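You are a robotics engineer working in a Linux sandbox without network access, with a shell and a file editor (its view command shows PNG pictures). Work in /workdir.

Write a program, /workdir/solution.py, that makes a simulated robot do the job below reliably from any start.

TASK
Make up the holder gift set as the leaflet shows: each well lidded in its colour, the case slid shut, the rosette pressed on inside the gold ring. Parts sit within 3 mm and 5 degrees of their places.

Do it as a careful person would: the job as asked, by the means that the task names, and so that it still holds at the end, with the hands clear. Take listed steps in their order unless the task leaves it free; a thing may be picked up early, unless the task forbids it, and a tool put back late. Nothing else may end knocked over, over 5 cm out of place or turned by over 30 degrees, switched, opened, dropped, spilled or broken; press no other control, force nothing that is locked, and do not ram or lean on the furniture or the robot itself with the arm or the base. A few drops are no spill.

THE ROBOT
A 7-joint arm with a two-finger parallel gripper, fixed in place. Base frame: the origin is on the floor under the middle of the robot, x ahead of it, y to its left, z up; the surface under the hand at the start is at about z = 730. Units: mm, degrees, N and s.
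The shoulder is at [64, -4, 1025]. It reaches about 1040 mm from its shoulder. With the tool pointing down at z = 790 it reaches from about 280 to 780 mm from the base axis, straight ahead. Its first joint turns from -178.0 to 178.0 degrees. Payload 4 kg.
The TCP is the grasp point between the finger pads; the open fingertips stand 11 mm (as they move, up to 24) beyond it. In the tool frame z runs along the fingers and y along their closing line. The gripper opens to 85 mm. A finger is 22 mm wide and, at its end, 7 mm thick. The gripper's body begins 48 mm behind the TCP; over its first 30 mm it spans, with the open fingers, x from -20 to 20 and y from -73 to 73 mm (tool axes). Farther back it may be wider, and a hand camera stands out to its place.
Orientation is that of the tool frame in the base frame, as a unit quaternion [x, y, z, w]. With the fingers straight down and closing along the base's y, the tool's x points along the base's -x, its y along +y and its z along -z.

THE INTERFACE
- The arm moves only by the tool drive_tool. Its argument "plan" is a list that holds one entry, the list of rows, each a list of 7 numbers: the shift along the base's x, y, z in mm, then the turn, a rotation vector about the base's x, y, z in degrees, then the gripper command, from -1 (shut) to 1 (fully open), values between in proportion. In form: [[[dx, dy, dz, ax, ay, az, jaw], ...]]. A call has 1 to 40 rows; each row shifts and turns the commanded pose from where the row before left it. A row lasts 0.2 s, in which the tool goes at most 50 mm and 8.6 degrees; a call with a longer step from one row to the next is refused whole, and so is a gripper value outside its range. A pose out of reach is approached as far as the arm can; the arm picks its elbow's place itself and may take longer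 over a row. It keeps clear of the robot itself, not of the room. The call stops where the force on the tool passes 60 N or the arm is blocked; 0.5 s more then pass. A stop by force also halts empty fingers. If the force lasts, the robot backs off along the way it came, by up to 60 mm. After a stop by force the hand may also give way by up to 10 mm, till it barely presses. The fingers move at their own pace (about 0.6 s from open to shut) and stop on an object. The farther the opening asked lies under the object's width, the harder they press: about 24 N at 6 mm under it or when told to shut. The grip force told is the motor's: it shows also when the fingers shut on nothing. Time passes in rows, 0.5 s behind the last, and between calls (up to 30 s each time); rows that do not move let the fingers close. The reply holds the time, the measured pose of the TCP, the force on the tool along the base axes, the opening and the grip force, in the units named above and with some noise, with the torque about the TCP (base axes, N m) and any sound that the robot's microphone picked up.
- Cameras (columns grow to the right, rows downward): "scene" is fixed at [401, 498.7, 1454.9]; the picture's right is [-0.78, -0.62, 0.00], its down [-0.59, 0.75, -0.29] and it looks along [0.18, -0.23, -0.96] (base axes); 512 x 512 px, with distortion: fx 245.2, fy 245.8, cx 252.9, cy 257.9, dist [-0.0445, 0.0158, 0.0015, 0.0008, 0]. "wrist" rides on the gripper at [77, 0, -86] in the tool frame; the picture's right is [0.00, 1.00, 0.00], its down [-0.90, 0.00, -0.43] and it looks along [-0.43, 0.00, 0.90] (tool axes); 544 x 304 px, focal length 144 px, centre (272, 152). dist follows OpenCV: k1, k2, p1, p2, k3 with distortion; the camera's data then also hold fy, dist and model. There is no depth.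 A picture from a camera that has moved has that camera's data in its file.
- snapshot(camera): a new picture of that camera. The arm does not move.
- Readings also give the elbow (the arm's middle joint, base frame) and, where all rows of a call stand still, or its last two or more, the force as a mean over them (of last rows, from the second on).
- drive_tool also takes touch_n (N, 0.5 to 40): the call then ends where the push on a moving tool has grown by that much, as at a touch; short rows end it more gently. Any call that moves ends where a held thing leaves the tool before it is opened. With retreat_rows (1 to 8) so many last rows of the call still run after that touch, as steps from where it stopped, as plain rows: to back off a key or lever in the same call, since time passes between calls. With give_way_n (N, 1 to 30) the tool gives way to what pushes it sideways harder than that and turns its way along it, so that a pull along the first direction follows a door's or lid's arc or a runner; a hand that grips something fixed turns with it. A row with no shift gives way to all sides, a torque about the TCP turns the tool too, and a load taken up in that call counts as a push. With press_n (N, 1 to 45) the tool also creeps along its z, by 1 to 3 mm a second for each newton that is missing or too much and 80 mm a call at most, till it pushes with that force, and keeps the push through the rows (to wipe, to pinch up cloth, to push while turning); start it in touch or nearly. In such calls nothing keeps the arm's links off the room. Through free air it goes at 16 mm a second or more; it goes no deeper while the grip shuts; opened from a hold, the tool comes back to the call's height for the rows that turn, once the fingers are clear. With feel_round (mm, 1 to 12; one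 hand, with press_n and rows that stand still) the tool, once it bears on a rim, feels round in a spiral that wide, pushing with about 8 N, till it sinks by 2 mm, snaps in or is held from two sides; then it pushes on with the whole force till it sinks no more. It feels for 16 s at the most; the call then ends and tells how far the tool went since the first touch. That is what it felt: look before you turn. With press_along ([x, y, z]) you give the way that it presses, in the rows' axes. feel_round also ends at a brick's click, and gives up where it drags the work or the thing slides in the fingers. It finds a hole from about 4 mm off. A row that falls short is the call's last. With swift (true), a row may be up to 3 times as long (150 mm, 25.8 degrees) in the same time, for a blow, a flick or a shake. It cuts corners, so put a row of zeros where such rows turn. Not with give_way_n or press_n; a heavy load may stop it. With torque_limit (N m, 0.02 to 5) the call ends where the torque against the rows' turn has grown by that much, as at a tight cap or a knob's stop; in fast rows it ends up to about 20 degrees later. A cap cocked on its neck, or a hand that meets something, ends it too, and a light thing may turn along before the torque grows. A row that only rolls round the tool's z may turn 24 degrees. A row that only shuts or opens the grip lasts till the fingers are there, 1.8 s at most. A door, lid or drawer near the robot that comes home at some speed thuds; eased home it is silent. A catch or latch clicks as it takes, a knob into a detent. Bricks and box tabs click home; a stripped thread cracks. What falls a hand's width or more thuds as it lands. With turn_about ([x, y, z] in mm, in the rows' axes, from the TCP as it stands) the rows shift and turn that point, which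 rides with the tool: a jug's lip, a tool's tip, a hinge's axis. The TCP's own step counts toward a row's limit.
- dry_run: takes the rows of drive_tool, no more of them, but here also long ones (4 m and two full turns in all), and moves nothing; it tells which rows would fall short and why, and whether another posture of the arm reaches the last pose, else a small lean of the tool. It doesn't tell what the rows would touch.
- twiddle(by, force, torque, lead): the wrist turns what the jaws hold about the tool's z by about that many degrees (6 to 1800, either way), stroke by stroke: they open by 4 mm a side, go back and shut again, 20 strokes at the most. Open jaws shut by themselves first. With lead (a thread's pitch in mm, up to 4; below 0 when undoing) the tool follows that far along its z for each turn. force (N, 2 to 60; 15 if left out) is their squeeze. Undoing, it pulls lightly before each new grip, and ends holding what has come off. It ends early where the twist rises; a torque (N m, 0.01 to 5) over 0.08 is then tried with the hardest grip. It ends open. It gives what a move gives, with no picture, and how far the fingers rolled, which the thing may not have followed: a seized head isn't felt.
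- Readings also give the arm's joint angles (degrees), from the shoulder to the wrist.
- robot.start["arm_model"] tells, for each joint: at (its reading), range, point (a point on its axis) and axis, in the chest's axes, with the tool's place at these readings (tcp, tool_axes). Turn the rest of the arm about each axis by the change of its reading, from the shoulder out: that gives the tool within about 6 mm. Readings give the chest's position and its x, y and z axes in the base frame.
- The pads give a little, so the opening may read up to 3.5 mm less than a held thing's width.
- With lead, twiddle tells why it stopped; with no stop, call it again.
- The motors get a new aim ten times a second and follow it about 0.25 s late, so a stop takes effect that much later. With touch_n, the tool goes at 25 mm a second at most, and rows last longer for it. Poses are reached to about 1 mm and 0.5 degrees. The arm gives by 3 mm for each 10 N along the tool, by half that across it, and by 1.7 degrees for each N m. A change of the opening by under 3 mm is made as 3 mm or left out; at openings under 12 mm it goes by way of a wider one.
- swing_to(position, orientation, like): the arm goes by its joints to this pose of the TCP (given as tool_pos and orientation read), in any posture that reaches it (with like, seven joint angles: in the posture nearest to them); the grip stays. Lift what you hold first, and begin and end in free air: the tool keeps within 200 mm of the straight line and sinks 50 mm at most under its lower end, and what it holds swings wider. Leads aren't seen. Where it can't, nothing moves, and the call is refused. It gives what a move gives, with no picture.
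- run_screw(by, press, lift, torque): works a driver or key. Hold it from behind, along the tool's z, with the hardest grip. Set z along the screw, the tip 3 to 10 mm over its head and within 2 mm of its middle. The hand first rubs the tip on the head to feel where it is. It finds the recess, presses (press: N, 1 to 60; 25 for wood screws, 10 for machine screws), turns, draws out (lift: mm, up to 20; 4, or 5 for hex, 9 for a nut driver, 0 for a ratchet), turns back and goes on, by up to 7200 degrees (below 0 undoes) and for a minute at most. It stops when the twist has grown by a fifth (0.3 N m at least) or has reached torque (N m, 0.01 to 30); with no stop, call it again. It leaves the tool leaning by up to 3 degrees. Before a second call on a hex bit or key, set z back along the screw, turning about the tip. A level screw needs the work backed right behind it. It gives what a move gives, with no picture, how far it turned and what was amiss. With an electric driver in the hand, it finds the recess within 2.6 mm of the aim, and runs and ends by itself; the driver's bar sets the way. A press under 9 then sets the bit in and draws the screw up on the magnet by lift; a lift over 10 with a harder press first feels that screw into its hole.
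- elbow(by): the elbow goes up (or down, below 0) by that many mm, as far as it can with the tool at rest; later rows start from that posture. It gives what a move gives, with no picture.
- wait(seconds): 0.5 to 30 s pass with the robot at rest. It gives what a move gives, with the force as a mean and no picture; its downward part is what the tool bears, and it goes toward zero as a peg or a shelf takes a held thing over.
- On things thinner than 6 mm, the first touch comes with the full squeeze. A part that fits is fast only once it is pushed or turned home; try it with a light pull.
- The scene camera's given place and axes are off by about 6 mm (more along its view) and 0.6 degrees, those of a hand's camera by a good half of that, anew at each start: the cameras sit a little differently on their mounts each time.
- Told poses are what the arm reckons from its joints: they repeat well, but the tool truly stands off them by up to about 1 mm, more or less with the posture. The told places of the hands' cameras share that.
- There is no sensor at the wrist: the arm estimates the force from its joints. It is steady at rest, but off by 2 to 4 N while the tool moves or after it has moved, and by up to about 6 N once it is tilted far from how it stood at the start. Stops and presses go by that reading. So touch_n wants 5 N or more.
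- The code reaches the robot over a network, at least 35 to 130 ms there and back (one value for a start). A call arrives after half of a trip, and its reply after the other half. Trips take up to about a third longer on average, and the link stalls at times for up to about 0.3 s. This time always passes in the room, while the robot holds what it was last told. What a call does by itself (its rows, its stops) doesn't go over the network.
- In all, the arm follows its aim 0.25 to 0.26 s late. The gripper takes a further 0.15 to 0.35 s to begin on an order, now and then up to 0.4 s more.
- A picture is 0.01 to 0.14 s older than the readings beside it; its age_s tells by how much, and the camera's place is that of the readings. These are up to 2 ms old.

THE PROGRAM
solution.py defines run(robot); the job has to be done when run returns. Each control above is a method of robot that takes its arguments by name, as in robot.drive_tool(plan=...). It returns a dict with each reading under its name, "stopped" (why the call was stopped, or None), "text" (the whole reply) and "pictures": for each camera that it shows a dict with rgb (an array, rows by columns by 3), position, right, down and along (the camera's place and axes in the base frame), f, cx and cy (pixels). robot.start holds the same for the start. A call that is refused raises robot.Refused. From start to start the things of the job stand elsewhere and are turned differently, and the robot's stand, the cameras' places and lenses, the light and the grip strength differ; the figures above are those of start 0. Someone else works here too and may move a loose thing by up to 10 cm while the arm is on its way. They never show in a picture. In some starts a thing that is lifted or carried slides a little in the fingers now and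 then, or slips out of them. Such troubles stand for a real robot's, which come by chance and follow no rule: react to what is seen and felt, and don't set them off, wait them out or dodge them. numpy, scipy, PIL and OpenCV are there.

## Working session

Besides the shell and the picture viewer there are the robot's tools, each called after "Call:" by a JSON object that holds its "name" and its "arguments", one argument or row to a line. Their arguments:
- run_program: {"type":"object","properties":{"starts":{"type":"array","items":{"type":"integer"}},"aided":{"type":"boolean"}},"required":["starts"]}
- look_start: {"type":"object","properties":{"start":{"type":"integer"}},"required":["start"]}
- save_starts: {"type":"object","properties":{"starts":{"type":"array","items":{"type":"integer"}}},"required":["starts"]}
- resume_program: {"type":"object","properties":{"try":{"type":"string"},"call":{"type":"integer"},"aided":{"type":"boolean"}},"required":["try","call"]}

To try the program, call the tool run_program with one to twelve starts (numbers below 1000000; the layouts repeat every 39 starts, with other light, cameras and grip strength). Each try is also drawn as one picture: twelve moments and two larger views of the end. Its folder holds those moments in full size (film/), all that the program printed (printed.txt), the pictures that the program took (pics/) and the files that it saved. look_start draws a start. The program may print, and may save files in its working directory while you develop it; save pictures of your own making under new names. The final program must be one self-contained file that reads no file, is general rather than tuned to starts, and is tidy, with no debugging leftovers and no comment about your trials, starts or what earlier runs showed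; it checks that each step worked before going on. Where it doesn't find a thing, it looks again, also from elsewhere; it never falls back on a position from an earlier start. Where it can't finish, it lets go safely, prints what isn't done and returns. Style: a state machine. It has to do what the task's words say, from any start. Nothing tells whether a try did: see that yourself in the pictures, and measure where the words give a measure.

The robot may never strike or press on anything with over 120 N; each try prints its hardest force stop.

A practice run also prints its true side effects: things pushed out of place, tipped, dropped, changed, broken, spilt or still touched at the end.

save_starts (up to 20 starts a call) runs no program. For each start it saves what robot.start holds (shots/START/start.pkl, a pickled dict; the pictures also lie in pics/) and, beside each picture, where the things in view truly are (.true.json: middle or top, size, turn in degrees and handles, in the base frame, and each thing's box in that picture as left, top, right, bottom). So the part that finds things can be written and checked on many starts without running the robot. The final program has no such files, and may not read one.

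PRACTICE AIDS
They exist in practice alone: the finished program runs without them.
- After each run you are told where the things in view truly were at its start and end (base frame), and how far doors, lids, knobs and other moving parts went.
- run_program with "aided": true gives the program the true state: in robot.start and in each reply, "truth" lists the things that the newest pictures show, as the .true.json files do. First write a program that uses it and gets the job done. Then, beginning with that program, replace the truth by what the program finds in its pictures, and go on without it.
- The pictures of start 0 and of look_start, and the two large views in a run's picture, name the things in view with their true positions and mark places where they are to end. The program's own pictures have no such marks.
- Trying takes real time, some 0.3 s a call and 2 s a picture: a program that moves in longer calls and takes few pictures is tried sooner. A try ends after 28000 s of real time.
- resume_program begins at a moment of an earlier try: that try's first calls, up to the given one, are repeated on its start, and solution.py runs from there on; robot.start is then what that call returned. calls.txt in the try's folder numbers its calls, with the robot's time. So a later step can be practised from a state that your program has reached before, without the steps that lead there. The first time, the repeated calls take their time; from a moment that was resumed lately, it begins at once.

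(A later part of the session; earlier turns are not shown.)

```bash
cd /workdir && cat src/a_head.py src/b_geom.py src/c_arm.py src/d_shapes.py
```

```text
"""Make up the holder gift set: blocks into the case, a lid on each well, cover slid shut, rosette on.

The program is a state machine (see Job).  Everything is located with the hand camera, by fitting
edge models of the parts to its pictures.  Units: mm, degrees, N.
"""
import functools
import itertools

import cv2
import numpy as np
from scipy.spatial.transform import Rotation

X, Y, Z = np.eye(3)

# Robot
SHOULDER = np.array([60.0, 0.0, 1025.0])
WRIST_TO_TCP = 309.5
REACH = 716.0                 # wrist centre from the shoulder, with the elbow still bent
INNER_RADIUS = 330.0          # paths keep this far from the first joint's axis
MAX_ROLL = 150.0              # of the hand from the arm's heading, to stay within the last joint's range
FULL_OPENING = 85.0
TABLE = 730.0

# The set.  The case's x points to its open end; the cover's x points to its lip, from the middle of the gold ring.
CASE_SIZE = (122.0, 65.1, 73.0)           # half length, half width, height
SILL, FELT, FLOOR = 61.6, 12.0, 6.3       # heights of the open end's wall, the insert and the pockets' floor
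POCKETS = (-70.1, 0.0, 70.1)
BLOCK_SIZE = (46.0, 22.5, 32.6)
WELL = 21.5                               # from the block's middle
PLUG, DISC, KNOB = 6.5, 9.5, 25.6         # heights on a knobbed lid
COVER_ENDS, PLATE = (-112.5, 121.7), 4.0
LIP = (110.1, 53.7, 15.1)                 # inner face, half length, height
ROSETTE_TOP = 21.0


# ---------------------------------------------------------------- geometry

def wrap(angle, period=360.0):
    return (angle + period / 2) % period - period / 2


def turn(vector):
    return Rotation.from_rotvec(np.asarray(vector, float), degrees=True).as_matrix()


def turn_of(matrix):
    return Rotation.from_matrix(matrix).as_rotvec(degrees=True)


def heading(vector):
    return float(np.degrees(np.arctan2(vector[1], vector[0])))


def bearing(point):
    """Direction of a point as seen from the shoulder."""
    return heading(point - SHOULDER)


def gap(a, b):
    """Level distance between two points."""
    return float(np.linalg.norm((a - b)[:2]))


class Pose:
    """A rigid placement: position p and axes R."""

    def __init__(self, p=(0, 0, 0), R=np.eye(3)):
        self.p = np.array(p, float)
        self.R = np.array(R, float)

    def __matmul__(self, other):
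        return Pose(self(other.p), self.R @ other.R)

    def __call__(self, points):
        return np.asarray(points, float) @ self.R.T + self.p

    def inverse(self):
        return Pose(-self.p @ self.R, self.R.T)

    def shifted(self, shift):
        return Pose(self.p + shift, self.R)

    def nudged(self, step):
        """Shifted by step[:3] and turned by step[3:], both in the pose's own axes."""
        return self @ Pose(step[:3], turn(step[3:6]))

    @property
    def yaw(self):
        return heading(self.R[:, 0])

    @property
    def tilt(self):
        return float(np.degrees(np.arccos(np.clip(self.R[2, 2], -1, 1))))

    def levelled(self, z=None):
        return flat(self.p[0], self.p[1], self.p[2] if z is None else z, self.yaw)


def flat(x, y, z, yaw=0.0):
    return Pose((x, y, z), turn(Z * yaw))


CAMERA = Pose((77.0, 0.0, -87.7), turn(Y * -25.5) @ turn(Z * 90))     # in the tool frame


def hand_axes(yaw, pitch=0.0, lean=0.0):
    """Fingers down, camera on the side `yaw`; pitch tips the fingers that way, lean tips them along the jaws."""
    return turn(Z * yaw) @ turn(Y * -pitch) @ turn(X * (180 + lean))


def stretch(hand):
    """Distance of the wrist centre from the shoulder."""
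    return float(np.linalg.norm(hand(Z * -WRIST_TO_TCP) - SHOULDER))


def roll_of(hand):
    return wrap(hand.yaw - bearing(hand.p))


def within_reach(hand):
    """The pose, drawn level toward the shoulder as far as the arm's length demands."""
    arm = hand(Z * -WRIST_TO_TCP) - SHOULDER
    level = np.hypot(arm[0], arm[1])
    excess = level - np.sqrt((REACH + 4) ** 2 - arm[2] ** 2)
    return hand.shifted(-max(excess, 0) / level * arm * (1, 1, 0))


# ---------------------------------------------------------------- arm

class Arm:
    """Moves the hand; `pose` is where it last read."""

    def __init__(self, robot):
        self.robot = robot
        self.jaw = 1.0
        self.note(robot.start)

    def note(self, reply):
        self.pose = Pose(reply["tool_pos"], Rotation.from_quat(reply["orientation"]).as_matrix())
        self.opening = reply["gripper_width"]
        self.force = np.array(reply["wrist_force"])
        return not reply["stopped"]

    def drive(self, rows, **options):
        """Rows of shift and turn.  False if the arm was stopped."""
        return self.note(self.robot.drive_tool(plan=[[[*map(float, row), self.jaw] for row in rows]], **options))

    def follow(self, poses, **options):
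        """One row to each pose.  False if the arm was stopped or fell short."""
        for first in range(0, len(poses), 40):
            batch = poses[first:first + 40]
            rows = [[*(b.p - a.p), *turn_of(b.R @ a.R.T)] for a, b in zip([self.pose] + batch, batch)]
            if not self.drive(rows, **options):
                return False
            miss = self.pose.inverse() @ batch[-1]
            if np.linalg.norm(miss.p) > 9 or np.linalg.norm(turn_of(miss.R)) > 4:
                return False
        return True

    @staticmethod
    def path(start, goal, step, spin):
        """Poses from start to goal.  The hand rolls the way that its last joint allows."""
        def tipping(pose):
            axis = np.cross(-Z, pose.R[:, 2])
            return axis / max(np.linalg.norm(axis), 1e-9) * (180 - pose.tilt)

        tips = [tipping(pose) for pose in (start, goal)]
        yaws = [heading((turn(-tip) @ pose.R)[:, 0]) for tip, pose in zip(tips, (start, goal))]
        yaws = [bearing(pose.p) + wrap(yaw - bearing(pose.p)) for yaw, pose in zip(yaws, (start, goal))]
        inner = min(INNER_RADIUS, gap(start.p, SHOULDER), gap(goal.p, SHOULDER))
        span = np.linalg.norm(goal.p - start.p)
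        sweep = abs(yaws[1] - yaws[0]) + np.linalg.norm(tips[1] - tips[0])
        count = int(np.ceil(max(span / step, sweep / spin, 1)))
        shares = np.cumsum([0.35] + [1] * count + [0.35]) if count > 2 else np.arange(1.0, count + 1)
        poses = []
        for share in shares / shares[-1]:
            p = start.p + share * (goal.p - start.p)
            if span > 100:
                p[:2] = SHOULDER[:2] + (p - SHOULDER)[:2] * max(1, inner / gap(p, SHOULDER))
            tip, yaw = tips[0] + share * (tips[1] - tips[0]), yaws[0] + share * (yaws[1] - yaws[0])
            poses.append(Pose(p, turn(tip) @ hand_axes(yaw)))
        return poses

    def move(self, *goals, step=36.0, spin=7.0, **options):
        poses, start = [], self.pose
        for goal in goals:
            poses += self.path(start, goal, step, spin)
            start = goal
        return self.follow(poses, **options)

    def shift(self, vector, step=20.0, **options):
        """A straight move without any turn."""
        count = int(np.clip(np.ceil(np.linalg.norm(vector) / step), 1, 40))
        return self.drive([[*np.divide(vector, count), 0, 0, 0]] * count, **options)

    def set_jaws(self, opening):
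        """The opening that the next rows ask for."""
        self.jaw = float(np.clip(2 * opening / FULL_OPENING - 1, -1, 1))

    def grip(self, opening):
        self.set_jaws(opening)
        return self.drive(np.zeros((4, 6)))

    def unwind(self, goal):
        """Go to a pose with the elbow up and the last joint in the middle of its range."""
        posture = [bearing(goal.p), 25.0, 0.0, 85.0, 0.0, 70.0, 0.0]
        try:
            self.note(self.robot.swing_to(position=goal.p.tolist(), like=posture,
                                          orientation=Rotation.from_matrix(goal.R).as_quat().tolist()))
        except self.robot.Refused:
            self.move(goal)


# ---------------------------------------------------------------- shapes

class Box:
    """A block of material, for tests of clearance and of what hides what."""

    def __init__(self, pose, half):
        self.pose, self.half = pose, np.array(half, float)

    @classmethod
    def between(cls, low, high):
        return cls(Pose(np.add(low, high) / 2), np.abs(np.subtract(high, low)) / 2)

    @classmethod
    def link(cls, start, end, thickness, width):
        """A link of the gripper between two points (y, z) of the tool frame."""
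        span = np.subtract(end, start)
        pose = Pose((0, *np.add(start, end) / 2), turn(X * heading(span)))
        return cls(pose, (width / 2, np.linalg.norm(span) / 2, thickness / 2))

    def placed(self, pose):
        return type(self)(pose @ self.pose, self.half)

    def lattice(self, spacing=np.inf):
        """Points on the faces; by default the corners."""
        axes = [np.linspace(-1, 1, 2 + int(2 * half / spacing)) for half in self.half]
        points = np.array(list(itertools.product(*axes)))
        return self.pose(points[np.abs(points).max(1) == 1] * self.half)

    def distance(self, points):
        excess = np.abs(self.pose.inverse()(points)) - self.half
        return np.linalg.norm(np.maximum(excess, 0), axis=1) + np.minimum(excess.max(1), 0)

    def hides(self, points, eye):
        local = self.pose.inverse()
        points = local(points)
        rays = local(eye) - points + 1e-9
        low, high = (0.5 - self.half - points) / rays, (self.half - 0.5 - points) / rays
        return np.maximum(np.minimum(low, high).max(1), 0) < np.minimum(np.maximum(low, high).min(1), 1)


class Drum(Box):
    """The upright cylinder inside a box."""

    def distance(self, points):
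        points = self.pose.inverse()(points)
        excess = np.c_[np.hypot(points[:, 0], points[:, 1]) - self.half[0], np.abs(points[:, 2]) - self.half[2]]
        return np.linalg.norm(np.maximum(excess, 0), axis=1) + np.minimum(excess.max(1), 0)


def fingertip(opening):
    """How far the fingertips stand beyond the TCP."""
    return np.sqrt(57.0 ** 2 - (opening / 2 - 6) ** 2) - 32.7


def fingers(opening):
    tip, inner, links = fingertip(opening), opening / 2, []
    for side in (-1, 1):
        joint = (side * (inner + 24), tip - 52)
        links += [Box.link((side * (inner + 3.75), tip), (side * (inner + 3.75), tip - 38), 7.5, 22),
                  Box.link((side * (inner + 5), tip - 38), joint, 10, 27),
                  Box.link((side * (inner + 7.7), tip - 41), (side * 12.7, -77), 12, 39),
                  Box.link(joint, (side * 60, -78), 14, 27)]
    return links


HAND_BODY = [Box.between((-20, -30, -78), (20, 30, -48)), Box.between((-38, -45, -230), (38, 45, -78)),
             Box.between((50, -21, -115), (100, 21, -75))]

# Colour weights that rise on going into a surface.
WARM, RED, GREEN, OCHRE = (1, 0, -1), (1, -1, 0), (-1, 1, 0), (0, 1, -1)
YELLOW, BRIGHT, WHITE, NOT_RED = (0.5, 0.5, -1), (0.4, 0.4, 0.2), (0, 0.3, 0.7), (-0.3, 1, -0.3)


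class Outline:
    """Points along a thing's edges.  Across an edge, toward `inward`, the colour measure `tint` rises.

    An edge with `side` 1 or -1 counts only while the camera is, or is not, on its inward side.
    """

    FIELDS = ("point", "along", "inward", "tint", "side")

    def __init__(self, point, along, inward, tint, side=0):
        self.point = np.array(point, float)
        self.along, self.inward, self.tint = (np.broadcast_to(v, self.point.shape) for v in (along, inward, tint))
        self.side = np.broadcast_to(side, len(self.point))

    @classmethod
    def line(cls, start, end, inward, tint, spacing=7.0, side=0):
        span = np.subtract(end, start)
        length = np.linalg.norm(span)
        steps = np.linspace(3, length - 3, 2 + int((length - 6) / spacing))
        return cls(start + np.outer(steps, span / length), span / length, inward, tint, side)

    @classmethod
    def ring(cls, centre, radius, sense, tint, count, side=0):
        """sense 1: the measure is higher inside."""
        outward = np.array([turn(Z * 360 * k / count)[:, 0] for k in range(count)])
        return cls(centre + radius * outward, np.cross(Z, outward), -sense * outward, tint, side)

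    @classmethod
    def join(cls, pieces):
        return cls(*(np.concatenate([getattr(piece, field) for piece in pieces]) for field in cls.FIELDS))

    def placed(self, pose):
        return Outline(pose(self.point), self.along @ pose.R.T, self.inward @ pose.R.T, self.tint, self.side)


class Kind:
    """A sort of thing: its edges, its material, and the plain top face by which it is searched for."""

    def __init__(self, name, face, details, solids, period, rest=0.0):
        self.name, self.solids, self.period = name, solids, period
        self.face = Outline.join(face)
        self.outline = Outline.join(face + details)
        self.rest = TABLE + rest          # height of its origin when it stands on the table


def case_kind():
    (a, b, top), face, details, solids = CASE_SIZE, [], [], []
    x, y = a - 9.0, b - 9.7
    for s in (-1, 1):
        face += [Outline.line((-a, s * b, top), (a, s * b, top), -s * Y, WARM),
                 Outline.line((-x, s * y, top), (a, s * y, top), s * Y, OCHRE)]
        details.append(Outline.line((a, s * b, top), (a, s * y, top), -X, WARM))
        solids.append(Box.between((-a, s * y, 0), (a, s * b, top)))
        for centre, (z, side) in itertools.product(POCKETS, ((FELT + 0.5, -1), (FLOOR + 1, 1))):
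            details += [Outline.line((centre + s * 23.6, -47.3, z), (centre + s * 23.6, 47.3, z), -s * X, NOT_RED, 9, side),
                        Outline.line((centre - 23.6, s * 47.3, z), (centre + 23.6, s * 47.3, z), -s * Y, NOT_RED, 9, side)]
    for s, z, edges in ((-1, top, face), (1, SILL, details)):
        edges += [Outline.line((s * a, -y, z), (s * a, y, z), -s * X, WARM, 5),
                  Outline.line((s * x, -y, z), (s * x, y, z), s * X, OCHRE, 5)]
        solids.append(Box.between((s * x, -y, 0), (s * a, y, z)))
    return Kind("case", face, details, solids, 360)


def block_kind():
    (a, b, top), face = BLOCK_SIZE, []
    for s in (-1, 1):
        face += [Outline.line((-a, s * b, top), (a, s * b, top), -s * Y, BRIGHT),
                 Outline.line((s * a, -b, top), (s * a, b, top), -s * X, BRIGHT),
                 Outline.ring((s * WELL, 0, top), 19.5, -1, BRIGHT, 24)]
    return Kind("block", face, [], [Box.between((-a, -b, 0), (a, b, top))], 180)


def lid_kind(name, tint):
    face = [Outline.ring((0, 0, DISC), 20.8, 1, tint, 60, side=1), Outline.ring((0, 0, PLUG), 20.8, 1, tint, 60, side=-1)]
    solids = [Drum.between((-7, -7, DISC), (7, 7, KNOB)), Drum.between((-21, -21, 0), (21, 21, DISC))]
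    return Kind(name, face, [], solids, 0)


PETALS = [flat(x, y, 0, yaw) for x in (-88, -66, -44, 44, 66, 88) for y in (-33, -11, 11, 33) for yaw in (45, 135, 225, 315)]


def cover_kind():
    (front, back), b, (lip, lip_b, lip_top) = COVER_ENDS, 59.7, LIP
    face = [Outline.line((front, 5 - b, 0), (front, b - 5, 0), X, WARM, 5),
            Outline.line((lip, -lip_b, lip_top), (lip, lip_b, lip_top), X, RED),
            Outline.line((back, -lip_b, lip_top), (back, lip_b, lip_top), -X, RED)]
    details = []
    for s in (-1, 1):
        face.append(Outline.line((front + 6, s * b, 0), (back, s * b, 0), -s * Y, WARM))
        details.append(Outline.line((lip, s * lip_b, lip_top), (back, s * lip_b, lip_top), -s * Y, RED, 3))
    petal = Outline([(6.5, -2, 0), (6.5, 2, 0)], X, [-Y, Y], WARM)
    details += [petal.placed(pose) for pose in PETALS]
    solids = [Box.between((lip, -lip_b, 0), (back, lip_b, lip_top)), Box.between((front, -b, -PLATE), (back, b, 0))]
    return Kind("cover", face, details, solids, 360, rest=16.0)


def rosette_kind():
    face = [Outline.ring((0, 0, 7), 20, 1, WARM, 32)]
    return Kind("rosette", face, [], [Drum.between((-22, -22, 0), (22, 22, ROSETTE_TOP))], 0)


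def leaflet_kind():
    """A sheet on a stand; its origin is the middle of its foot, and it leans back along y."""
    face = [Outline.line((-210, 0, 0), (210, 0, 0), Y, WHITE)]
    details = [Outline.line((s * 210, 0, 0), SHEET((s * 210, 297, 0)), -s * X, WHITE) for s in (-1, 1)]
    return Kind("leaflet", face, details, [Box.between((-212, 0, -30), (212, 297, 0)).placed(SHEET)], 360)


SHEET = Pose(R=turn(X * 63))
CASE, BLOCK, COVER, ROSETTE, LEAFLET = case_kind(), block_kind(), cover_kind(), rosette_kind(), leaflet_kind()
CASE_BULK = Box.between((-CASE_SIZE[0], -CASE_SIZE[1], 0), CASE_SIZE)
LIDS = {"red": lid_kind("red lid", RED), "yellow": lid_kind("yellow lid", YELLOW), "green": lid_kind("green lid", GREEN)}


class Thing:
    def __init__(self, kind, pose, score=1.0):
        self.kind, self.pose, self.score = kind, pose, score

    @property
    def solids(self):
        return [solid.placed(self.pose) for solid in self.kind.solids]

    def turned(self, yaw):
        return Thing(self.kind, self.pose @ flat(0, 0, 0, yaw), self.score)
```

```bash
cd /workdir && cat src/e_sight.py src/f_find.py
```

```text
# ---------------------------------------------------------------- sight

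class Eye:
    """What has been learnt about the hand camera: how it sits on its mount, and the table's colour."""

    def __init__(self):
        self.mount = np.zeros(6)
        self.grey = None


class View:
    """One picture of the hand camera, in units of the table's colour."""

    def __init__(self, picture, eye, opening, margin=4):
        axes = np.array([picture["right"], picture["down"], picture["along"]], float).T
        self.told = Pose(picture["position"], Rotation.from_matrix(axes).as_matrix())
        self.hand = self.told @ CAMERA.inverse()
        self.eye, self.f = eye, picture["f"]
        self.centre = np.array([picture["cx"], picture["cy"]]) - 0.5
        self.clear = np.zeros(picture["rgb"].shape[:2], np.uint8)
        self.clear[3:-30, 3:-3] = 1
        for link in fingers(opening) + HAND_BODY[:1]:
            self.block_out(link.placed(self.hand), margin)
        rgb = picture["rgb"].astype(np.float32)
        self.grey = self.table_colour(rgb) if eye.grey is None else eye.grey
        self.image = rgb / self.grey

    @property
    def camera(self):
        return self.told.nudged(self.eye.mount)

    def table_colour(self, rgb):
        """The commonest plain colour on the upper half of the picture."""
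        pixels = rgb[:len(rgb) // 2:3, ::3].reshape(-1, 3)
        colour = np.median(pixels, axis=0)
        for spread in (0.3, 0.2, 0.12):
            near = np.abs(pixels / np.maximum(colour, 1) - 1).max(1) < spread
            colour = np.median(pixels[near], axis=0) if near.any() else colour
        return np.maximum(colour, 1)

    def pixels(self, local):
        """Where points given in the camera's frame show."""
        return self.f * local[..., :2] / np.maximum(local[..., 2:], 1.0) + self.centre

    def project(self, points):
        return self.pixels(self.camera.inverse()(points))

    def block_out(self, solid, margin):
        corners = self.camera.inverse()(solid.lattice(10))
        corners = corners[corners[:, 2] > 15]
        if len(corners):
            hull = cv2.convexHull(self.pixels(corners).round().astype(np.int32))
            cv2.fillConvexPoly(self.clear, hull, 0)
            cv2.polylines(self.clear, [hull], True, 0, 2 * margin)

    def shows(self, pixels):
        size = np.array(self.clear.shape[::-1]) - 1
        columns, rows = np.moveaxis(np.clip(pixels.round(), 0, size).astype(int), -1, 0)
        return self.clear[rows, columns] > 0

    def sample(self, pixels):
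        pixels = np.clip(pixels, -9, 9999).astype(np.float32)
        return cv2.remap(self.image, pixels[..., 0], pixels[..., 1], cv2.INTER_CUBIC, borderMode=cv2.BORDER_REPLICATE)

    def sees(self, points, blockers=()):
        seen = self.shows(self.project(points))
        for solid in blockers:
            seen &= ~solid.hides(points, self.camera.p)
        return seen

    def colours(self, points, blockers=()):
        """The colours at those of the points that are in view."""
        return self.sample(self.project(points)[None])[0][self.sees(points, blockers)]

    def plan(self, frame, radius, cell, blockers=()):
        """The picture laid onto the plane z = 0 of a frame (rows along y), and where it holds."""
        steps = np.arange(-int(radius / cell), int(radius / cell) + 1) * cell
        points = frame(np.stack([*np.meshgrid(steps, steps), np.zeros((len(steps),) * 2)], -1))
        return self.sample(self.project(points)), self.sees(points.reshape(-1, 3), blockers).reshape(points.shape[:2]), steps

    def edges(self, outline, local, solids, reach):
        """Look for the outline's edges, within `reach` pixels of where the pose `local` (camera frame) puts them.

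        Gives the points' numbers, the pixels found, the directions across, and how many points were in view.
        """
        eye = local.inverse().p
        points = local(outline.point)
        pixels = self.pixels(points)
        along, inward = (self.pixels(points + 0.2 * way @ local.R.T) - pixels for way in (outline.along, outline.inward))
        along /= np.linalg.norm(along, axis=1, keepdims=True) + 1e-9
        across = along[:, ::-1] * (-1, 1)
        width = (inward * across).sum(1)
        across *= np.sign(width)[:, None]
        seen = (points[:, 2] > 20) & self.shows(pixels) & (np.abs(width) > 0.03)
        seen &= outline.side * ((eye - outline.point) * outline.inward).sum(1) >= 0
        for solid in solids:
            seen &= ~solid.hides(outline.point, eye)

        steps = np.arange(-reach - 1.5, reach + 1.6, 0.5)
        line = pixels[:, None] + steps[:, None] * across[:, None]
        profile = sum(self.sample(line + k * along[:, None]) for k in (-1, 0, 1)) / 3
        profile = (profile * outline.tint[:, None]).sum(2)
        slope = (profile[:, 4:] + profile[:, 3:-1] - profile[:, 1:-3] - profile[:, :-4]) / 3
        before, peak, after, steps = slope[:, :-2], slope[:, 1:-1], slope[:, 2:], steps[3:-3]
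        merit = np.where((peak >= before) & (peak > after) & (peak > 0.04), peak * np.exp(-0.8 * (steps / reach) ** 2), 0)
        numbers = np.flatnonzero(seen & (merit.max(1) > 0))
        best = numbers, merit[numbers].argmax(1)
        offset = steps[best[1]] + 0.25 * (before[best] - after[best]) / (before[best] + after[best] - 2 * peak[best])
        return numbers, pixels[numbers] + offset[:, None] * across[numbers], across[numbers], int(seen.sum())


def fit_edges(views, outline, solids, place, spread, reaches):
    """Find x such that the outline, at place(x, k) in the camera frame of view k, lies on the pictures' edges.

    `spread` tells how far each entry of x may be from zero.  Also gives the share of edge points that agree.
    """
    spread = np.array(spread, float)
    free = np.flatnonzero(spread)
    x = np.zeros(len(spread))

    def misses(x):
        return np.concatenate([((view.pixels(place(x, k)(outline.point[numbers])) - pixels) * across).sum(1)
                               for k, (view, (numbers, pixels, across, _)) in enumerate(zip(views, found))])

    for reach in reaches:
        found = [view.edges(outline, place(x, k), solids, reach) for k, view in enumerate(views)]
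        miss = misses(x)
        if len(miss) < 10:
            return x, 0.0
        slopes = np.array([misses(x + 0.01 * np.eye(len(x))[k]) - miss for k in free]).T / 0.01
        prior, step = 0.5 / spread[free] ** 2, np.zeros(len(free))
        for tolerance in (0.6 * reach, 0.3 * reach, 0.2 * reach, 0.2 * reach):
            weighted = slopes.T / (1 + ((miss + slopes @ step) / tolerance) ** 2)
            step = -np.linalg.solve(weighted @ slopes + np.diag(prior), weighted @ miss + prior * x[free])
        x[free] += step
    in_view = sum(count for *_, count in found)
    return x, float((np.abs(misses(x)) < 0.8).sum() / max(in_view, 0.25 * len(outline.point)))


def refine(thing, views, spread, reaches=(4, 3, 2, 2), blockers=(), outline=None, pivot=None):
    """The thing with its pose fitted to the views; it may shift and turn by `spread` in the pivot's axes."""
    pivot = pivot or thing.pose
    rest = pivot.inverse() @ thing.pose
    cameras = [view.camera.inverse() for view in views]
    solids = thing.kind.solids + [solid.placed(thing.pose.inverse()) for solid in blockers]
    x, score = fit_edges(views, outline or thing.kind.outline, solids,
                         lambda x, k: cameras[k] @ pivot.nudged(x) @ rest, spread, reaches)
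    return Thing(thing.kind, pivot.nudged(x) @ rest, score)


def calibrate(case, views):
    """Fit the camera's mount and the case together, to views from different sides."""
    def place(x, k):
        sway = np.r_[x[12 + 3 * k:15 + 3 * k], 0, 0, 0]
        return views[k].told.nudged(x[6:12] + sway).inverse() @ case.pose.nudged(x[:6])

    spread = [15, 15, 0, 0, 0, 3] + [3.0] * 3 + [0.4] * 3 + [0.4] * 3 * len(views)
    x, score = fit_edges(views, CASE.outline, CASE.solids, place, spread, (9, 7, 5, 4, 3, 2, 2, 2))
    return Thing(CASE, case.pose.nudged(x[:6]), score), x[6:12]


def search(view, kind, centre, radius, base, cell, count, least, blockers=()):
    """Level poses, with the origin at height `base`, at which the kind's top face shows best."""
    face = kind.face
    top = np.median(face.point[:, 2])
    frame = flat(centre[0], centre[1], base + top)
    size = int(np.linalg.norm(face.point[:, :2], axis=1).max() / cell) + 2
    image, clear, steps = view.plan(frame, radius + size * cell, cell, blockers)
    tints, groups = np.unique(face.tint, axis=0, return_inverse=True)
    slopes = []
    for tint in tints:
        measure = cv2.GaussianBlur(image @ tint.astype(np.float32), (0, 0), 0.9)
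        slope = np.array(np.gradient(measure))[::-1]
        slopes.append(slope * clear / np.maximum(np.linalg.norm(slope, axis=0), 0.04))

    yaws = np.arange(0, kind.period or 1, max(4.0, 100.0 / size))
    scores = np.zeros((len(yaws), *clear.shape), np.float32)
    for score, yaw in zip(scores, yaws):
        turned = face.placed(flat(0, 0, 0, yaw))
        columns, rows = (turned.point[:, :2] / cell).round().astype(int).T + size
        for group, axis in itertools.product(range(len(tints)), range(2)):
            kernel = np.zeros((2 * size + 1,) * 2, np.float32)
            np.add.at(kernel, (rows, columns), turned.inward[:, axis] * (groups.ravel() == group) / len(rows))
            score += cv2.filter2D(slopes[group][axis], -1, kernel, borderType=cv2.BORDER_CONSTANT)

    best = scores.max(0) * (np.hypot(*np.meshgrid(steps, steps)) <= radius)
    rows, columns = np.nonzero((best > least) & (best == cv2.dilate(best, np.ones((7, 7)))))
    order = np.argsort(-best[rows, columns])[:count]
    return [Thing(kind, flat(*frame((steps[c], steps[r], -top)), yaws[scores[:, r, c].argmax()]), best[r, c])
            for r, c in zip(rows[order], columns[order])]


# ---------------------------------------------------------------- finding things

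def fretwork(cell):
    """How the cover's plate looks from above, roughly."""
    xs, ys = (np.arange(-int(half / cell), int(half / cell) + 1) * cell for half in (102, 48))
    points = np.array([(x, y, 0) for y in ys for x in xs])
    holes = sum(np.exp(-(((petal.inverse()(points) - (6.5, 0, 0)) / (4.5, 2.6, 1)) ** 2).sum(1)) for petal in PETALS)
    return -holes.reshape(len(ys), len(xs)).astype(np.float32)


FRETWORK_CELL = 1.5
FRETWORK = fretwork(FRETWORK_CELL)


def match_fretwork(view, cover, slack):
    """The cover, slid in its own plane by up to `slack` to where the fretwork agrees best; scored by that."""
    image, clear, steps = view.plan(cover.pose, 102 + slack, FRETWORK_CELL)
    measure = image @ np.float32((0.8, 0.2, -0.7))
    margin = (len(steps) - len(FRETWORK)) // 2 - int(slack / FRETWORK_CELL)
    weight = clear.astype(np.float32)
    mean = cv2.GaussianBlur(measure * weight, (0, 0), 14) / (cv2.GaussianBlur(weight, (0, 0), 14) + 1e-3)
    scores = cv2.matchTemplate(((measure - mean) * weight)[margin:-margin], FRETWORK, cv2.TM_CCOEFF_NORMED)
    _, score, _, where = cv2.minMaxLoc(scores)
    shift = (where - (np.array(scores.shape[::-1]) - 1) / 2) * FRETWORK_CELL
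    return Thing(COVER, cover.pose.nudged([*shift, 0, 0, 0, 0]), score)


def settle_cover(cover, view, blockers):
    """Fit a roughly known cover: by its rim, then by its fretwork, which also scores it."""
    cover = refine(cover, [view], (15, 15, 6, 4, 4, 5), (7, 5, 4, 3), blockers, COVER.face)
    cover = match_fretwork(view, cover, 24)
    if cover.score > 0.12:
        cover = refine(cover, [view], (4, 4, 5, 3, 3, 2), (3, 2, 2, 1.5), blockers)
    return match_fretwork(view, cover, 0)


def lip_evidence(view, cover, blockers):
    """How well the rim, and the redder wood of the lip, agree with the cover lying this way round."""
    colours = view.colours(cover.pose([(LIP[0] + 5, y, LIP[2]) for y in range(-45, 46, 10)]), blockers)
    reddish = (colours[:, 1] < 0.72 * colours[:, 0]).sum() - 0.5 * len(colours)
    return reddish / 20 + refine(cover, [view], (0.1, 0, 0, 0, 0, 0), (2,), blockers, COVER.face).score


def find_covers(view, centre, radius, blockers):
    guesses = search(view, COVER, centre, radius, COVER.rest, 4.0, 5, 0.4, blockers)
    guesses += [guess.turned(180) for guess in guesses]
    best = max((settle_cover(guess, view, blockers) for guess in guesses), key=lambda cover: cover.score, default=None)
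    if best is None or best.score < 0.5 or best.pose.tilt > 20 or abs(best.pose.p[2] - COVER.rest) > 22:
        return []
    return [max((best, best.turned(180)), key=lambda cover: lip_evidence(view, cover, blockers))]


def rings(radii, z):
    return np.concatenate([Outline.ring((0, 0, z), radius, 1, BRIGHT, 20).point for radius in radii])


def shades(colours):
    """Hue (-180 to 180), saturation and value."""
    hsv = cv2.cvtColor(np.maximum(colours, 0).reshape(1, -1, 3), cv2.COLOR_RGB2HSV).reshape(colours.shape)
    return wrap(hsv[..., 0]), hsv[..., 1], hsv[..., 2]


def bare(colours):
    _, saturation, value = shades(colours)
    return (saturation < 0.15) & (value > 0.55) & (value < 1.2)


def stands_on_table(view, thing, radius, blockers):
    """Tells a thing from a printed picture of it."""
    colours = view.colours(thing.pose(rings((radius, radius + 6), 0)), blockers + thing.solids)
    return len(colours) >= 8 and bare(colours).mean() > 0.4


def round_kind(view, pose, blockers):
    """Which of the round things has the colours seen at this pose."""
    points = pose(rings((10, 13, 16), DISC))
    colours = view.colours(points, blockers)
    if len(colours) < 20:
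        return None
    hue, saturation, value = shades(colours)
    roughness = np.median(np.abs(np.diff(value)) / np.maximum(value[1:] + value[:-1], 0.01) * 2)
    hue, saturation, value = np.median([hue, saturation, value], axis=1)
    if -18 < hue < 12 and saturation > 0.4 and value > 0.6:
        return LIDS["red"]
    if 105 < hue < 165 and saturation > 0.24:
        return LIDS["green"]
    if 39 < hue < 62 and saturation > 0.5 and roughness < 0.075 and value > 0.8:
        return LIDS["yellow"]
    if 35.5 < hue < 50 and saturation > 0.45 and roughness > 0.085:
        return ROSETTE
    return None


def find_lids(view, centre, radius, blockers):
    lids = []
    for kind in LIDS.values():
        for guess in search(view, kind, centre, radius, TABLE, 2.0, 12, 0.55, blockers):
            lid = refine(guess, [view], (5, 5, 0, 0, 0, 0), (3, 2, 2), blockers)
            if lid.score > 0.55 and round_kind(view, lid.pose, blockers + lid.solids[:1]) is kind:
                lids.append(lid)
    return [lid for lid in lids if stands_on_table(view, lid, 32, blockers)]


def centre_rosette(view, rosette):
    """Move the pose to the middle of the patch that differs in colour from what the rosette stands on."""
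    pose = rosette.pose
    for _ in range(3):
        image, _, steps = view.plan(pose.shifted(Z * 7), 26, 0.5)
        x, y = np.meshgrid(steps, steps)
        distance = np.hypot(x, y)
        tone = image / np.maximum(image.sum(2, keepdims=True), 0.05)
        contrast = np.linalg.norm(tone - np.median(tone[(distance > 24) & (distance < 26)], axis=0), axis=2)
        patch = (distance < 13) | (distance < 25.5) & (contrast > 0.5 * np.median(contrast[distance < 17]))
        pose = pose.nudged([x[patch].mean(), y[patch].mean(), 0, 0, 0, 0])
    return Thing(ROSETTE, pose, rosette.score)


def find_rosettes(view, centre, radius, blockers):
    guesses = search(view, ROSETTE, centre, radius, TABLE, 2.0, 12, 0.6, blockers)
    return [centre_rosette(view, guess) for guess in guesses
            if round_kind(view, guess.pose, blockers) is ROSETTE and stands_on_table(view, guess, 32, blockers)]


def find_blocks(view, centre, radius, blockers):
    blocks = [refine(guess, [view], (5, 5, 0, 0, 0, 5), (3, 2, 2), blockers)
              for guess in search(view, BLOCK, centre, radius, TABLE, 2.0, 6, 0.55, blockers)]
    return [block for block in blocks if block.score > 0.87 and stands_on_table(view, block, 58, blockers)]


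def find_case(view):
    guesses = search(view, CASE, view.camera.p, 450, TABLE, 3.5, 3, 0.4)
    cases = [refine(guess, [view], (15, 15, 8, 0, 0, 5), (5, 4, 3, 2, 2)) for guess in guesses]
    for case in sorted(cases, key=lambda case: -case.score):
        felt = view.colours(case.pose([(x, y, FELT) for x in (-35, 35) for y in range(-40, 41, 8)]), case.solids)
        if case.score > 0.45 and len(felt) >= 6 and np.mean(felt[:, 1] < 0.45 * felt[:, 0]) > 0.7:
            return Thing(CASE, case.pose.levelled(TABLE))
    return None


def find_leaflets(view, bench, blockers):
    """Sheets that stand behind the case and face the robot."""
    leaflets = []
    for guess in search(view, LEAFLET, view.camera.p, 650, TABLE, 6.0, 14, 0.6, blockers):
        local = bench.inverse() @ guess.pose
        paper = view.colours(guess.pose(SHEET([(x, 15, 0) for x in range(-200, 201, 10)])))
        table = view.colours(guess.pose([(x, -10, 0) for x in range(-200, 201, 10)]))
        if (abs(local.yaw) < 25 and CASE_SIZE[1] < local.p[1] < 350 and min(len(paper), len(table)) >= 10
                and bare(table).mean() > 0.5 and np.median(paper.min(1)) > 1.15 * np.median(table)):
            leaflets.append(refine(guess, [view], (40, 8, 0, 0, 0, 4), (8, 6, 4, 3, 2), blockers))
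    return [leaflet for leaflet in leaflets if leaflet.score > 0.55]


def distinct(things, apart):
    """Of things that lie closer than `apart`, only the best."""
    kept = []
    for thing in sorted(things, key=lambda thing: -thing.score):
        if all(gap(thing.pose.p, other.pose.p) > apart for other in kept):
            kept.append(thing)
    return kept


FINDERS = {BLOCK: find_blocks, COVER: find_covers, ROSETTE: find_rosettes, **dict.fromkeys(LIDS.values(), find_lids)}
```

```bash
cd /workdir && cat src/g_plan.py src/h_job.py
```

```text
# ---------------------------------------------------------------- grips

class Handle:
    """How a kind of thing is taken: the openings to use, and the hand's possible poses in the thing's frame."""

    def __init__(self, width, gape, release):
        self.width, self.gape, self.release = width, gape, release
        self.holds = []

    def add(self, spot, yaw, pitch, lean=0, cost=0.0):
        """`spot` is where the lowest corner of the fingertips comes to, seen along the jaws."""
        axes = hand_axes(yaw, pitch, lean)
        rise = 11 * abs(axes[2, 0]) + (self.width / 2 + 7.5) * abs(axes[2, 1])
        hold = Pose(np.add(spot, Z * rise) - axes[:, 2] * fingertip(self.width), axes)
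        self.holds.append((cost + abs(pitch) + 4 * abs(lean), hold))


def make_handles():
    block, lid, cover, rosette = Handle(45, 62, 52), Handle(14, 30, 24), Handle(11.6, 28, 24), Handle(42, 60, 56)
    for pitch in range(0, 41, 5):
        for yaw in range(0, 360, 15):
            ahead = turn(Z * yaw)[:, 0]
            lid.add(ahead * pitch / 4.5 + Z * 12.5, yaw, pitch)
            rosette.add(ahead * pitch / 8 + Z * 2.5, yaw, pitch)
        for yaw in (0, 180):
            block.add(Z * (21 - pitch / 6), yaw, pitch)
            for lean in (-20, -10, 10, 20):
                block.add(Z * (16 - abs(lean) / 2), yaw, pitch, lean)
        for side, back, lean in itertools.product((-1, 1), (0, 20, 38), (-10, 0, 10)):
            cover.add(((LIP[0] + COVER_ENDS[1]) / 2, -side * back, 1.5), side * 90, pitch, lean, back / 2)
    return {BLOCK: block, COVER: cover, ROSETTE: rosette, **dict.fromkeys(LIDS.values(), lid)}


HANDLES = make_handles()


@functools.lru_cache(maxsize=None)
def hand_points(opening):
    return np.concatenate([link.lattice(14) for link in fingers(opening)] + [part.lattice(30) for part in HAND_BODY])


def strain(hand):
    """A cost for how awkward a pose is for the arm."""
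    if stretch(hand) > REACH or abs(roll_of(hand)) > MAX_ROLL or gap(hand.p, SHOULDER) < 240:
        return np.inf
    return 0.08 * abs(roll_of(hand)) + 0.5 * max(stretch(hand) - (REACH - 20), 0)


def crowding(hand, opening, solids):
    """A cost for how near the hand comes to the solids."""
    points = hand(hand_points(opening))
    if points[:, 2].min() < TABLE + 0.5:
        return np.inf
    gaps = np.array([solid.distance(points).min() for solid in solids
                     if solid.distance(hand.p[None])[0] < 200] + [np.inf])
    return np.inf if gaps.min() < 0 else 0.6 * (np.maximum(10 - gaps, 0) ** 2).sum()


def cheapest(options, extra):
    """Of (cost, value) pairs, the one with the lowest cost + extra(value); extra is never negative."""
    best = (np.inf, None)
    for cost, value in sorted(options, key=lambda option: option[0]):
        if cost >= best[0]:
            break
        best = min(best, (cost + extra(value), value), key=lambda option: option[0])
    return best


def plan_put(kind, hold, goals, solids):
    """(cost, goal): the best of the goal poses for a thing that is held so."""
    return cheapest([(strain(goal @ hold) + strain(goal.shifted(Z * 25) @ hold), goal) for goal in goals],
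                    lambda goal: crowding(goal @ hold, HANDLES[kind].release, solids))


def plan_take(thing, solids, onward=lambda hold: 0.0):
    """(cost, hold): the best way to take the thing; onward(hold) is the cost of what is to follow."""
    def extra(hold):
        hand = thing.pose @ hold
        cost = sum(crowding(hand @ Pose(Z * -back), handle.gape, solids) for back in (0, 20))
        return cost + onward(hold) if cost < np.inf else cost

    handle = HANDLES[thing.kind]
    return cheapest([(cost + strain(thing.pose @ hold), hold) for cost, hold in handle.holds], extra)


def camera_over(spot, yaw, pitch=0.0):
    """A hand pose that has the camera at the spot, tipped further if the arm is too short."""
    while True:
        axes = hand_axes(yaw, pitch)
        hand = Pose(spot - axes @ CAMERA.p, axes)
        if stretch(hand) < REACH or pitch > 40:
            return within_reach(hand)
        pitch += 3


# ---------------------------------------------------------------- the table

class Bench:
    """What is known of the table.  Its frame lies under the case, with y away from the robot."""

    CELL, SPAN = 5.0, 600.0

    def __init__(self, case):
        self.case = case
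        self.frame = case.pose if abs(wrap(case.pose.yaw + 90 - bearing(case.pose.p))) < 90 else case.turned(180).pose
        self.bulk = [CASE_BULK.placed(case.pose)]
        self.loose, self.leaflets = [], []
        self.free = False

    def solids(self, but=None):
        stops = Box.between((-CASE_SIZE[0] - 13, -CASE_SIZE[1] - 13, 0), (CASE_SIZE[0] + 13, CASE_SIZE[1] + 13, 12))
        things = [self.case, *self.leaflets, *self.loose]
        return [stops.placed(self.frame)] + [solid for thing in things if thing is not but for solid in thing.solids]

    def chart(self, view):
        """Note the leaflets and the bare table that a view shows."""
        self.leaflets = distinct(self.leaflets + find_leaflets(view, self.frame, self.bulk), 300)
        image, clear, _ = view.plan(self.frame, self.SPAN, self.CELL)
        self.free = self.free | clear & bare(image)

    def update(self, view, centre, radius, kinds):
        """Replace what is remembered of these kinds around a spot by what the view shows."""
        found = [thing for finder in dict.fromkeys(FINDERS[kind] for kind in kinds)
                 for thing in finder(view, centre, radius, self.bulk)]
        found = distinct([thing for thing in found if abs(self.frame.inverse()(thing.pose.p)[0]) < self.SPAN - 40], 28)

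        def outdated(old):
            if any(gap(old.pose.p, new.pose.p) < 28 or old.kind is new.kind is COVER for new in found):
                return True
            in_view = view.sees(old.pose(old.kind.face.point), self.bulk).mean() > 0.9
            return old.kind in kinds and gap(old.pose.p, centre) < radius - 10 and in_view

        self.loose = [thing for thing in self.loose if not outdated(thing)] + found
        return found


# ---------------------------------------------------------------- the job

FAR_ROW, NEAR_ROW = ("red", "yellow", "green"), ("yellow", "green", "red")     # from the closed end, as in the leaflet
TRAVEL = TABLE + 140.0
GROOVE = SILL + 0.5


class Step:
    """One part that has to go to one place, which is given in the case's frame."""

    def __init__(self, name, kind, place, base=None):
        self.name, self.kind, self.place, self.base = name, kind, place, base
        self.result = None
        self.tries = 0


def leaflet_steps():
    blocks = [Step(f"block in pocket {k + 1}", BLOCK, flat(x, 0, FLOOR, 90)) for k, x in enumerate(POCKETS)]
    lids = [Step(f"{colour} lid on the {row} well of block {k + 1}", LIDS[colour],
                 flat(POCKETS[k], y, FLOOR + BLOCK_SIZE[2] - PLUG), blocks[k])
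            for row, y, colours in (("far", WELL, FAR_ROW), ("near", -WELL, NEAR_ROW)) for k, colour in enumerate(colours)]
    cover = Step("case slid shut", COVER, flat(0, 0, GROOVE + PLATE))
    return blocks + lids + [cover, Step("rosette pressed on", ROSETTE, cover.place, cover)]


class GiveUp(Exception):
    pass


class Job:
    def __init__(self, robot):
        self.robot, self.arm, self.eye = robot, Arm(robot), Eye()
        self.steps = leaflet_steps()
        self.bench = self.step = self.target = self.hold = None
        self.lookouts = 0

    def run(self):
        state = self.find_case
        try:
            while state:
                state = state()
        except GiveUp as trouble:
            print("Stopped:", trouble)

    # ---- helpers

    def look(self, margin=4):
        picture = self.robot.snapshot(camera="wrist")["pictures"]["wrist"]
        view = View(picture, self.eye, self.arm.opening, margin)
        self.arm.pose = view.hand
        return view

    def travel(self, goal, height=TRAVEL):
        """Up, across and down; from and to the back of the table by way of the case's line."""
        def lifted(pose):
            return within_reach(pose.shifted(Z * max(height - pose.p[2], 0)))

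        def drawn_in(pose):
            return pose.shifted(-self.bench.frame.R[:, 1] * max(self.bench.frame.inverse()(pose.p)[1] - 20, 0))

        ends = [lifted(self.arm.pose), lifted(goal)]
        way = [ends[0], *(map(drawn_in, ends) if gap(ends[0].p, ends[1].p) > 80 else ()), ends[1], goal]
        way = [pose for pose, last in zip(way, [self.arm.pose] + way) if pose is goal or np.linalg.norm(pose.p - last.p) > 2]
        return self.arm.move(*way)

    def look_from(self, x, y, height, pitch=0.0):
        """A picture with the camera over a spot of the bench."""
        frame = self.bench.frame
        self.travel(camera_over(frame((x, y, height)), frame.yaw + 90, pitch))
        return self.look()

    def solids(self, but=None):
        return self.bench.solids(but) + [solid for step in self.steps if step.result for solid in step.result.solids]

    def place_of(self, step, case):
        """Where the step's part belongs, given how the parts below it have come to lie."""
        place = self.bench.case.pose @ step.place
        if step.base and step.base.result:
            ideal = self.bench.case.pose @ step.base.place
            actual = step.base.result.pose
            actual = flat(*actual.p[:2], ideal.p[2], ideal.yaw + wrap(actual.yaw - ideal.yaw, 180))
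            place = actual @ ideal.inverse() @ place
        return case.pose @ self.bench.case.pose.inverse() @ place

    def goals(self):
        place = self.place_of(self.step, self.bench.case)
        if self.step.kind is COVER:
            return [place.nudged([245, 0, 0, 0, 0, 0])]
        return [place @ flat(0, 0, 0, yaw) for yaw in range(0, 360, self.step.kind.period or 15)]

    def held(self, view):
        """The part as it lies in the fingers."""
        kind = self.step.kind
        pads = view.hand @ Pose(Z * (fingertip(HANDLES[kind].width) - 6))
        thing = Thing(kind, view.hand @ self.hold.inverse())
        if kind is COVER:
            thing = refine(thing, [view], (2, 0.7, 2, 5, 3, 1.5), (9, 7, 5, 4), outline=COVER.face, pivot=pads)
        if kind is not ROSETTE:
            thing = refine(thing, [view], (3, 0.7, 2, 1.5, 4, 1.5), (3, 2, 2, 1.5) if kind is COVER else (5, 4, 3, 2, 2), pivot=pads)
        print("held", kind.name, round(thing.score, 2), *describe(pads, view.hand @ self.hold.inverse(), thing.pose))
        return thing

    # ---- states

    def find_case(self):
        arm = self.arm
        arm.move(within_reach(arm.pose.shifted(Z * max(0, 1040 - arm.pose.p[2]))))
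        middle = float(np.clip(bearing(arm.pose.p), 25, 45))
        for sweep in (0, -30, 30, -60, 60, -90, 90):
            arm.unwind(Pose(SHOULDER + turn(Z * (middle + sweep)) @ (470, 0, 0), hand_axes(middle + sweep, 15)))
            view = self.look()
            case = find_case(view)
            if case:
                self.eye.grey = view.grey
                self.bench = Bench(case)
                return self.calibrate
        raise GiveUp("the case is not to be seen")

    def calibrate(self):
        frame, views = self.bench.frame, []
        for spot, yaw, pitch in (((0, -70, 190), 90, 20), ((-40, -50, 140), 10, 0), ((50, -70, 150), 170, 0), ((0, -40, 125), 90, 12)):
            self.travel(within_reach(frame @ Pose(spot, hand_axes(yaw, pitch))), TABLE + 125)
            views.append(self.look())
        case, mount = max((calibrate(self.bench.case.turned(yaw), views) for yaw in (0, 180)), key=lambda fit: fit[0].score)
        print("case", case.pose.p.round(1), round(case.pose.yaw, 2), round(case.score, 2), mount.round(2))
        self.eye.mount, self.bench = mount, Bench(case)
        self.bench.chart(views[0])
        return self.survey

    def survey(self):
        for x in (280, 0, -280):
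            view = self.look_from(x, -110, 370, 15)
            self.bench.chart(view)
            self.bench.update(view, view.camera.p, 330, FINDERS)
        print([(t.kind.name, *self.bench.frame.inverse()(t.pose.p)[:2].round().tolist()) for t in self.bench.loose + self.bench.leaflets])
        return self.choose

    def choose(self):
        self.step = next((step for step in self.steps if not step.result), None)
        if self.step is None:
            return None
        self.step.tries += 1
        if self.step.tries > 3:
            raise GiveUp("too many tries")
        things = [thing for thing in self.bench.loose if thing.kind is self.step.kind]
        if not things:
            return self.survey
        self.target = min(things, key=lambda thing: self.plan(thing)[0])
        return self.approach

    def plan(self, thing):
        solids, goals = self.solids(thing), self.goals()
        return plan_take(thing, solids, lambda hold: min(plan_put(thing.kind, hold, goals, solids)[0], 500))

    def approach(self):
        kind = self.step.kind
        cost, hold = self.plan(self.target)
        if hold is None:
            raise GiveUp("no grip")
        self.arm.set_jaws(HANDLES[kind].gape)
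        self.travel(within_reach(self.target.pose @ hold @ Pose(Z * -70)))
        view = self.look()
        found = [thing for thing in self.bench.update(view, self.target.pose.p, 130, [kind]) if thing.kind is kind]
        seen = min(found, key=lambda thing: gap(thing.pose.p, self.target.pose.p), default=None)
        if seen is None:
            return self.choose
        if kind.period == 180 and abs(wrap(seen.pose.yaw - self.target.pose.yaw)) > 90:
            seen.pose = seen.turned(180).pose
        moved = gap(seen.pose.p, self.target.pose.p) > 8 or abs(wrap(seen.pose.yaw - self.target.pose.yaw)) > 6
        self.target, self.hold = seen, hold
        print(self.step.name, "cost", round(cost), "pitch", round(180 - hold.tilt), "roll", round(roll_of(view.hand)), seen.pose.p.round(1), round(seen.pose.yaw, 1))
        return self.approach if moved else self.grasp

    def grasp(self):
        arm, handle = self.arm, HANDLES[self.step.kind]
        hand = self.target.pose @ self.hold
        ok = arm.move(hand @ Pose(Z * -30), step=20) and arm.move(hand, step=5, touch_n=9)
        print("  down", ok, (arm.pose.p - hand.p).round(1), arm.force)
        self.hold = self.target.pose.inverse() @ arm.pose
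        arm.grip(0)
        print("  grip", arm.opening, arm.force)
        self.bench.loose.remove(self.target)
        arm.move(within_reach(arm.pose.shifted(Z * 25)), step=8)
        return self.carry

    def carry(self):
        kind = self.step.kind
        if kind is COVER:
            self.arm.move(within_reach(self.arm.pose.shifted(Z * 90)), step=15)
        view = self.look(1)
        self.hold = self.held(view).pose.inverse() @ view.hand
        cost, self.goal = plan_put(kind, self.hold, self.goals(), self.solids())
        if self.goal is None:
            raise GiveUp("needs staging")
        if kind is COVER:
            return self.slide
        if kind is ROSETTE:
            return self.stick
        self.travel(within_reach(self.goal.shifted(Z * 20) @ self.hold))
        return self.seat

    def slide(self):
        arm = self.arm
        self.travel(self.goal @ self.hold)
        for _ in range(3):
            view = self.look(1)
            part = self.held(view)
            self.hold = part.pose.inverse() @ view.hand
            case = refine(self.bench.case, [view], (1.5, 1.5, 1, 0.1, 0.1, 0.3), (3, 2, 2), part.solids)
            goal = case.pose @ self.bench.case.pose.inverse() @ self.goal
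            print("  case", round(case.score, 2), (case.pose.p - self.bench.case.pose.p).round(2), "cover", *describe(goal @ Pose(X * -112), goal, part.pose))
            arm.move(goal @ self.hold, step=3, spin=1)
        along = -case.pose.R[:, 0]
        for length, step in ((14, 1), (20, 2), (60, 4), (100, 4), (45, 3), (10, 1)):
            ok = arm.shift(along * length, step, touch_n=8)
            view = self.look(1)
            part = self.held(view)
            self.hold = part.pose.inverse() @ view.hand
            rel = case.pose.inverse() @ part.pose
            print("  in", ok, rel.p.round(2), turn_of(rel.R).round(2), arm.force)
            if not ok:
                break
        arm.grip(24)
        arm.shift(Z * 25, 8)
        return self.inspect

    def stick(self):
        arm = self.arm
        hand = self.goal @ self.hold
        self.travel(hand.shifted(Z * 15))
        self.look(1)
        arm.move(hand.shifted(Z * 10), step=5, spin=2)
        free = arm.shift(Z * -13, 1.0, touch_n=7)
        print("  touch", free, (arm.pose.p - hand.p).round(2), arm.force)
        arm.grip(56)
        arm.shift(Z * 30, 8)
        self.look_from(0, 0, 230)
        arm.set_jaws(0)
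        top = self.goal @ Pose(Z * (ROSETTE_TOP + 24), hand_axes(90 - self.goal.yaw + self.bench.frame.yaw, 0))
        self.travel(top.shifted(Z * 10))
        free = arm.shift(Z * -25, 1.0, touch_n=10)
        print("  press", free, (arm.pose.p - top.p).round(2), arm.force)
        arm.shift(Z * 30, 8)
        self.look_from(0, 0, 230)
        return None

    def seat(self):
        arm, kind = self.arm, self.step.kind
        view = self.look(1)
        part = self.held(view)
        for solid in part.solids:
            view.block_out(solid, 3)
        case = refine(self.bench.case, [view], (1.5, 1.5, 0.7, 0, 0, 0.4), (3, 2, 2), self.solids()[5:])
        shift = case.pose @ self.bench.case.pose.inverse()
        print("  case", round(case.score, 2), (case.pose.p - self.bench.case.pose.p).round(2), round(case.pose.yaw - self.bench.case.pose.yaw, 2))
        goal = shift @ self.goal
        self.hold = part.pose.inverse() @ view.hand
        hand = goal @ self.hold
        arm.move(hand.shifted(Z * 10), step=5, spin=2)
        print("  above", (arm.pose.p - hand.p).round(2), turn_of(arm.pose.R @ hand.R.T).round(2), arm.force)
        free = arm.shift(Z * -13, 1.0, touch_n=7)
        print("  touch", free, (arm.pose.p - hand.p).round(2), arm.force)
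        arm.grip(HANDLES[kind].release)
        arm.move(within_reach(arm.pose.shifted(Z * 25)), step=8)
        return self.inspect

    def inspect(self):
        self.arm.set_jaws(60)
        step = self.step
        view = self.look_from(step.place.p[0], 20, 215)
        place = self.place_of(step, self.bench.case)
        thing = refine(Thing(step.kind, place), [view], (3, 3, 0.5, 2, 2, 3 if step.kind.period else 0), blockers=self.solids()[1:])
        rel = place.inverse() @ thing.pose
        print("  result", round(thing.score, 2), rel.p.round(2), turn_of(rel.R).round(1))
        step.result = thing
        return self.choose


def describe(pivot, old, new):
    rel = pivot.inverse() @ new @ old.inverse() @ pivot
    return rel.p.round(2), turn_of(rel.R).round(1)


def run(robot):
    Job(robot).run()
```

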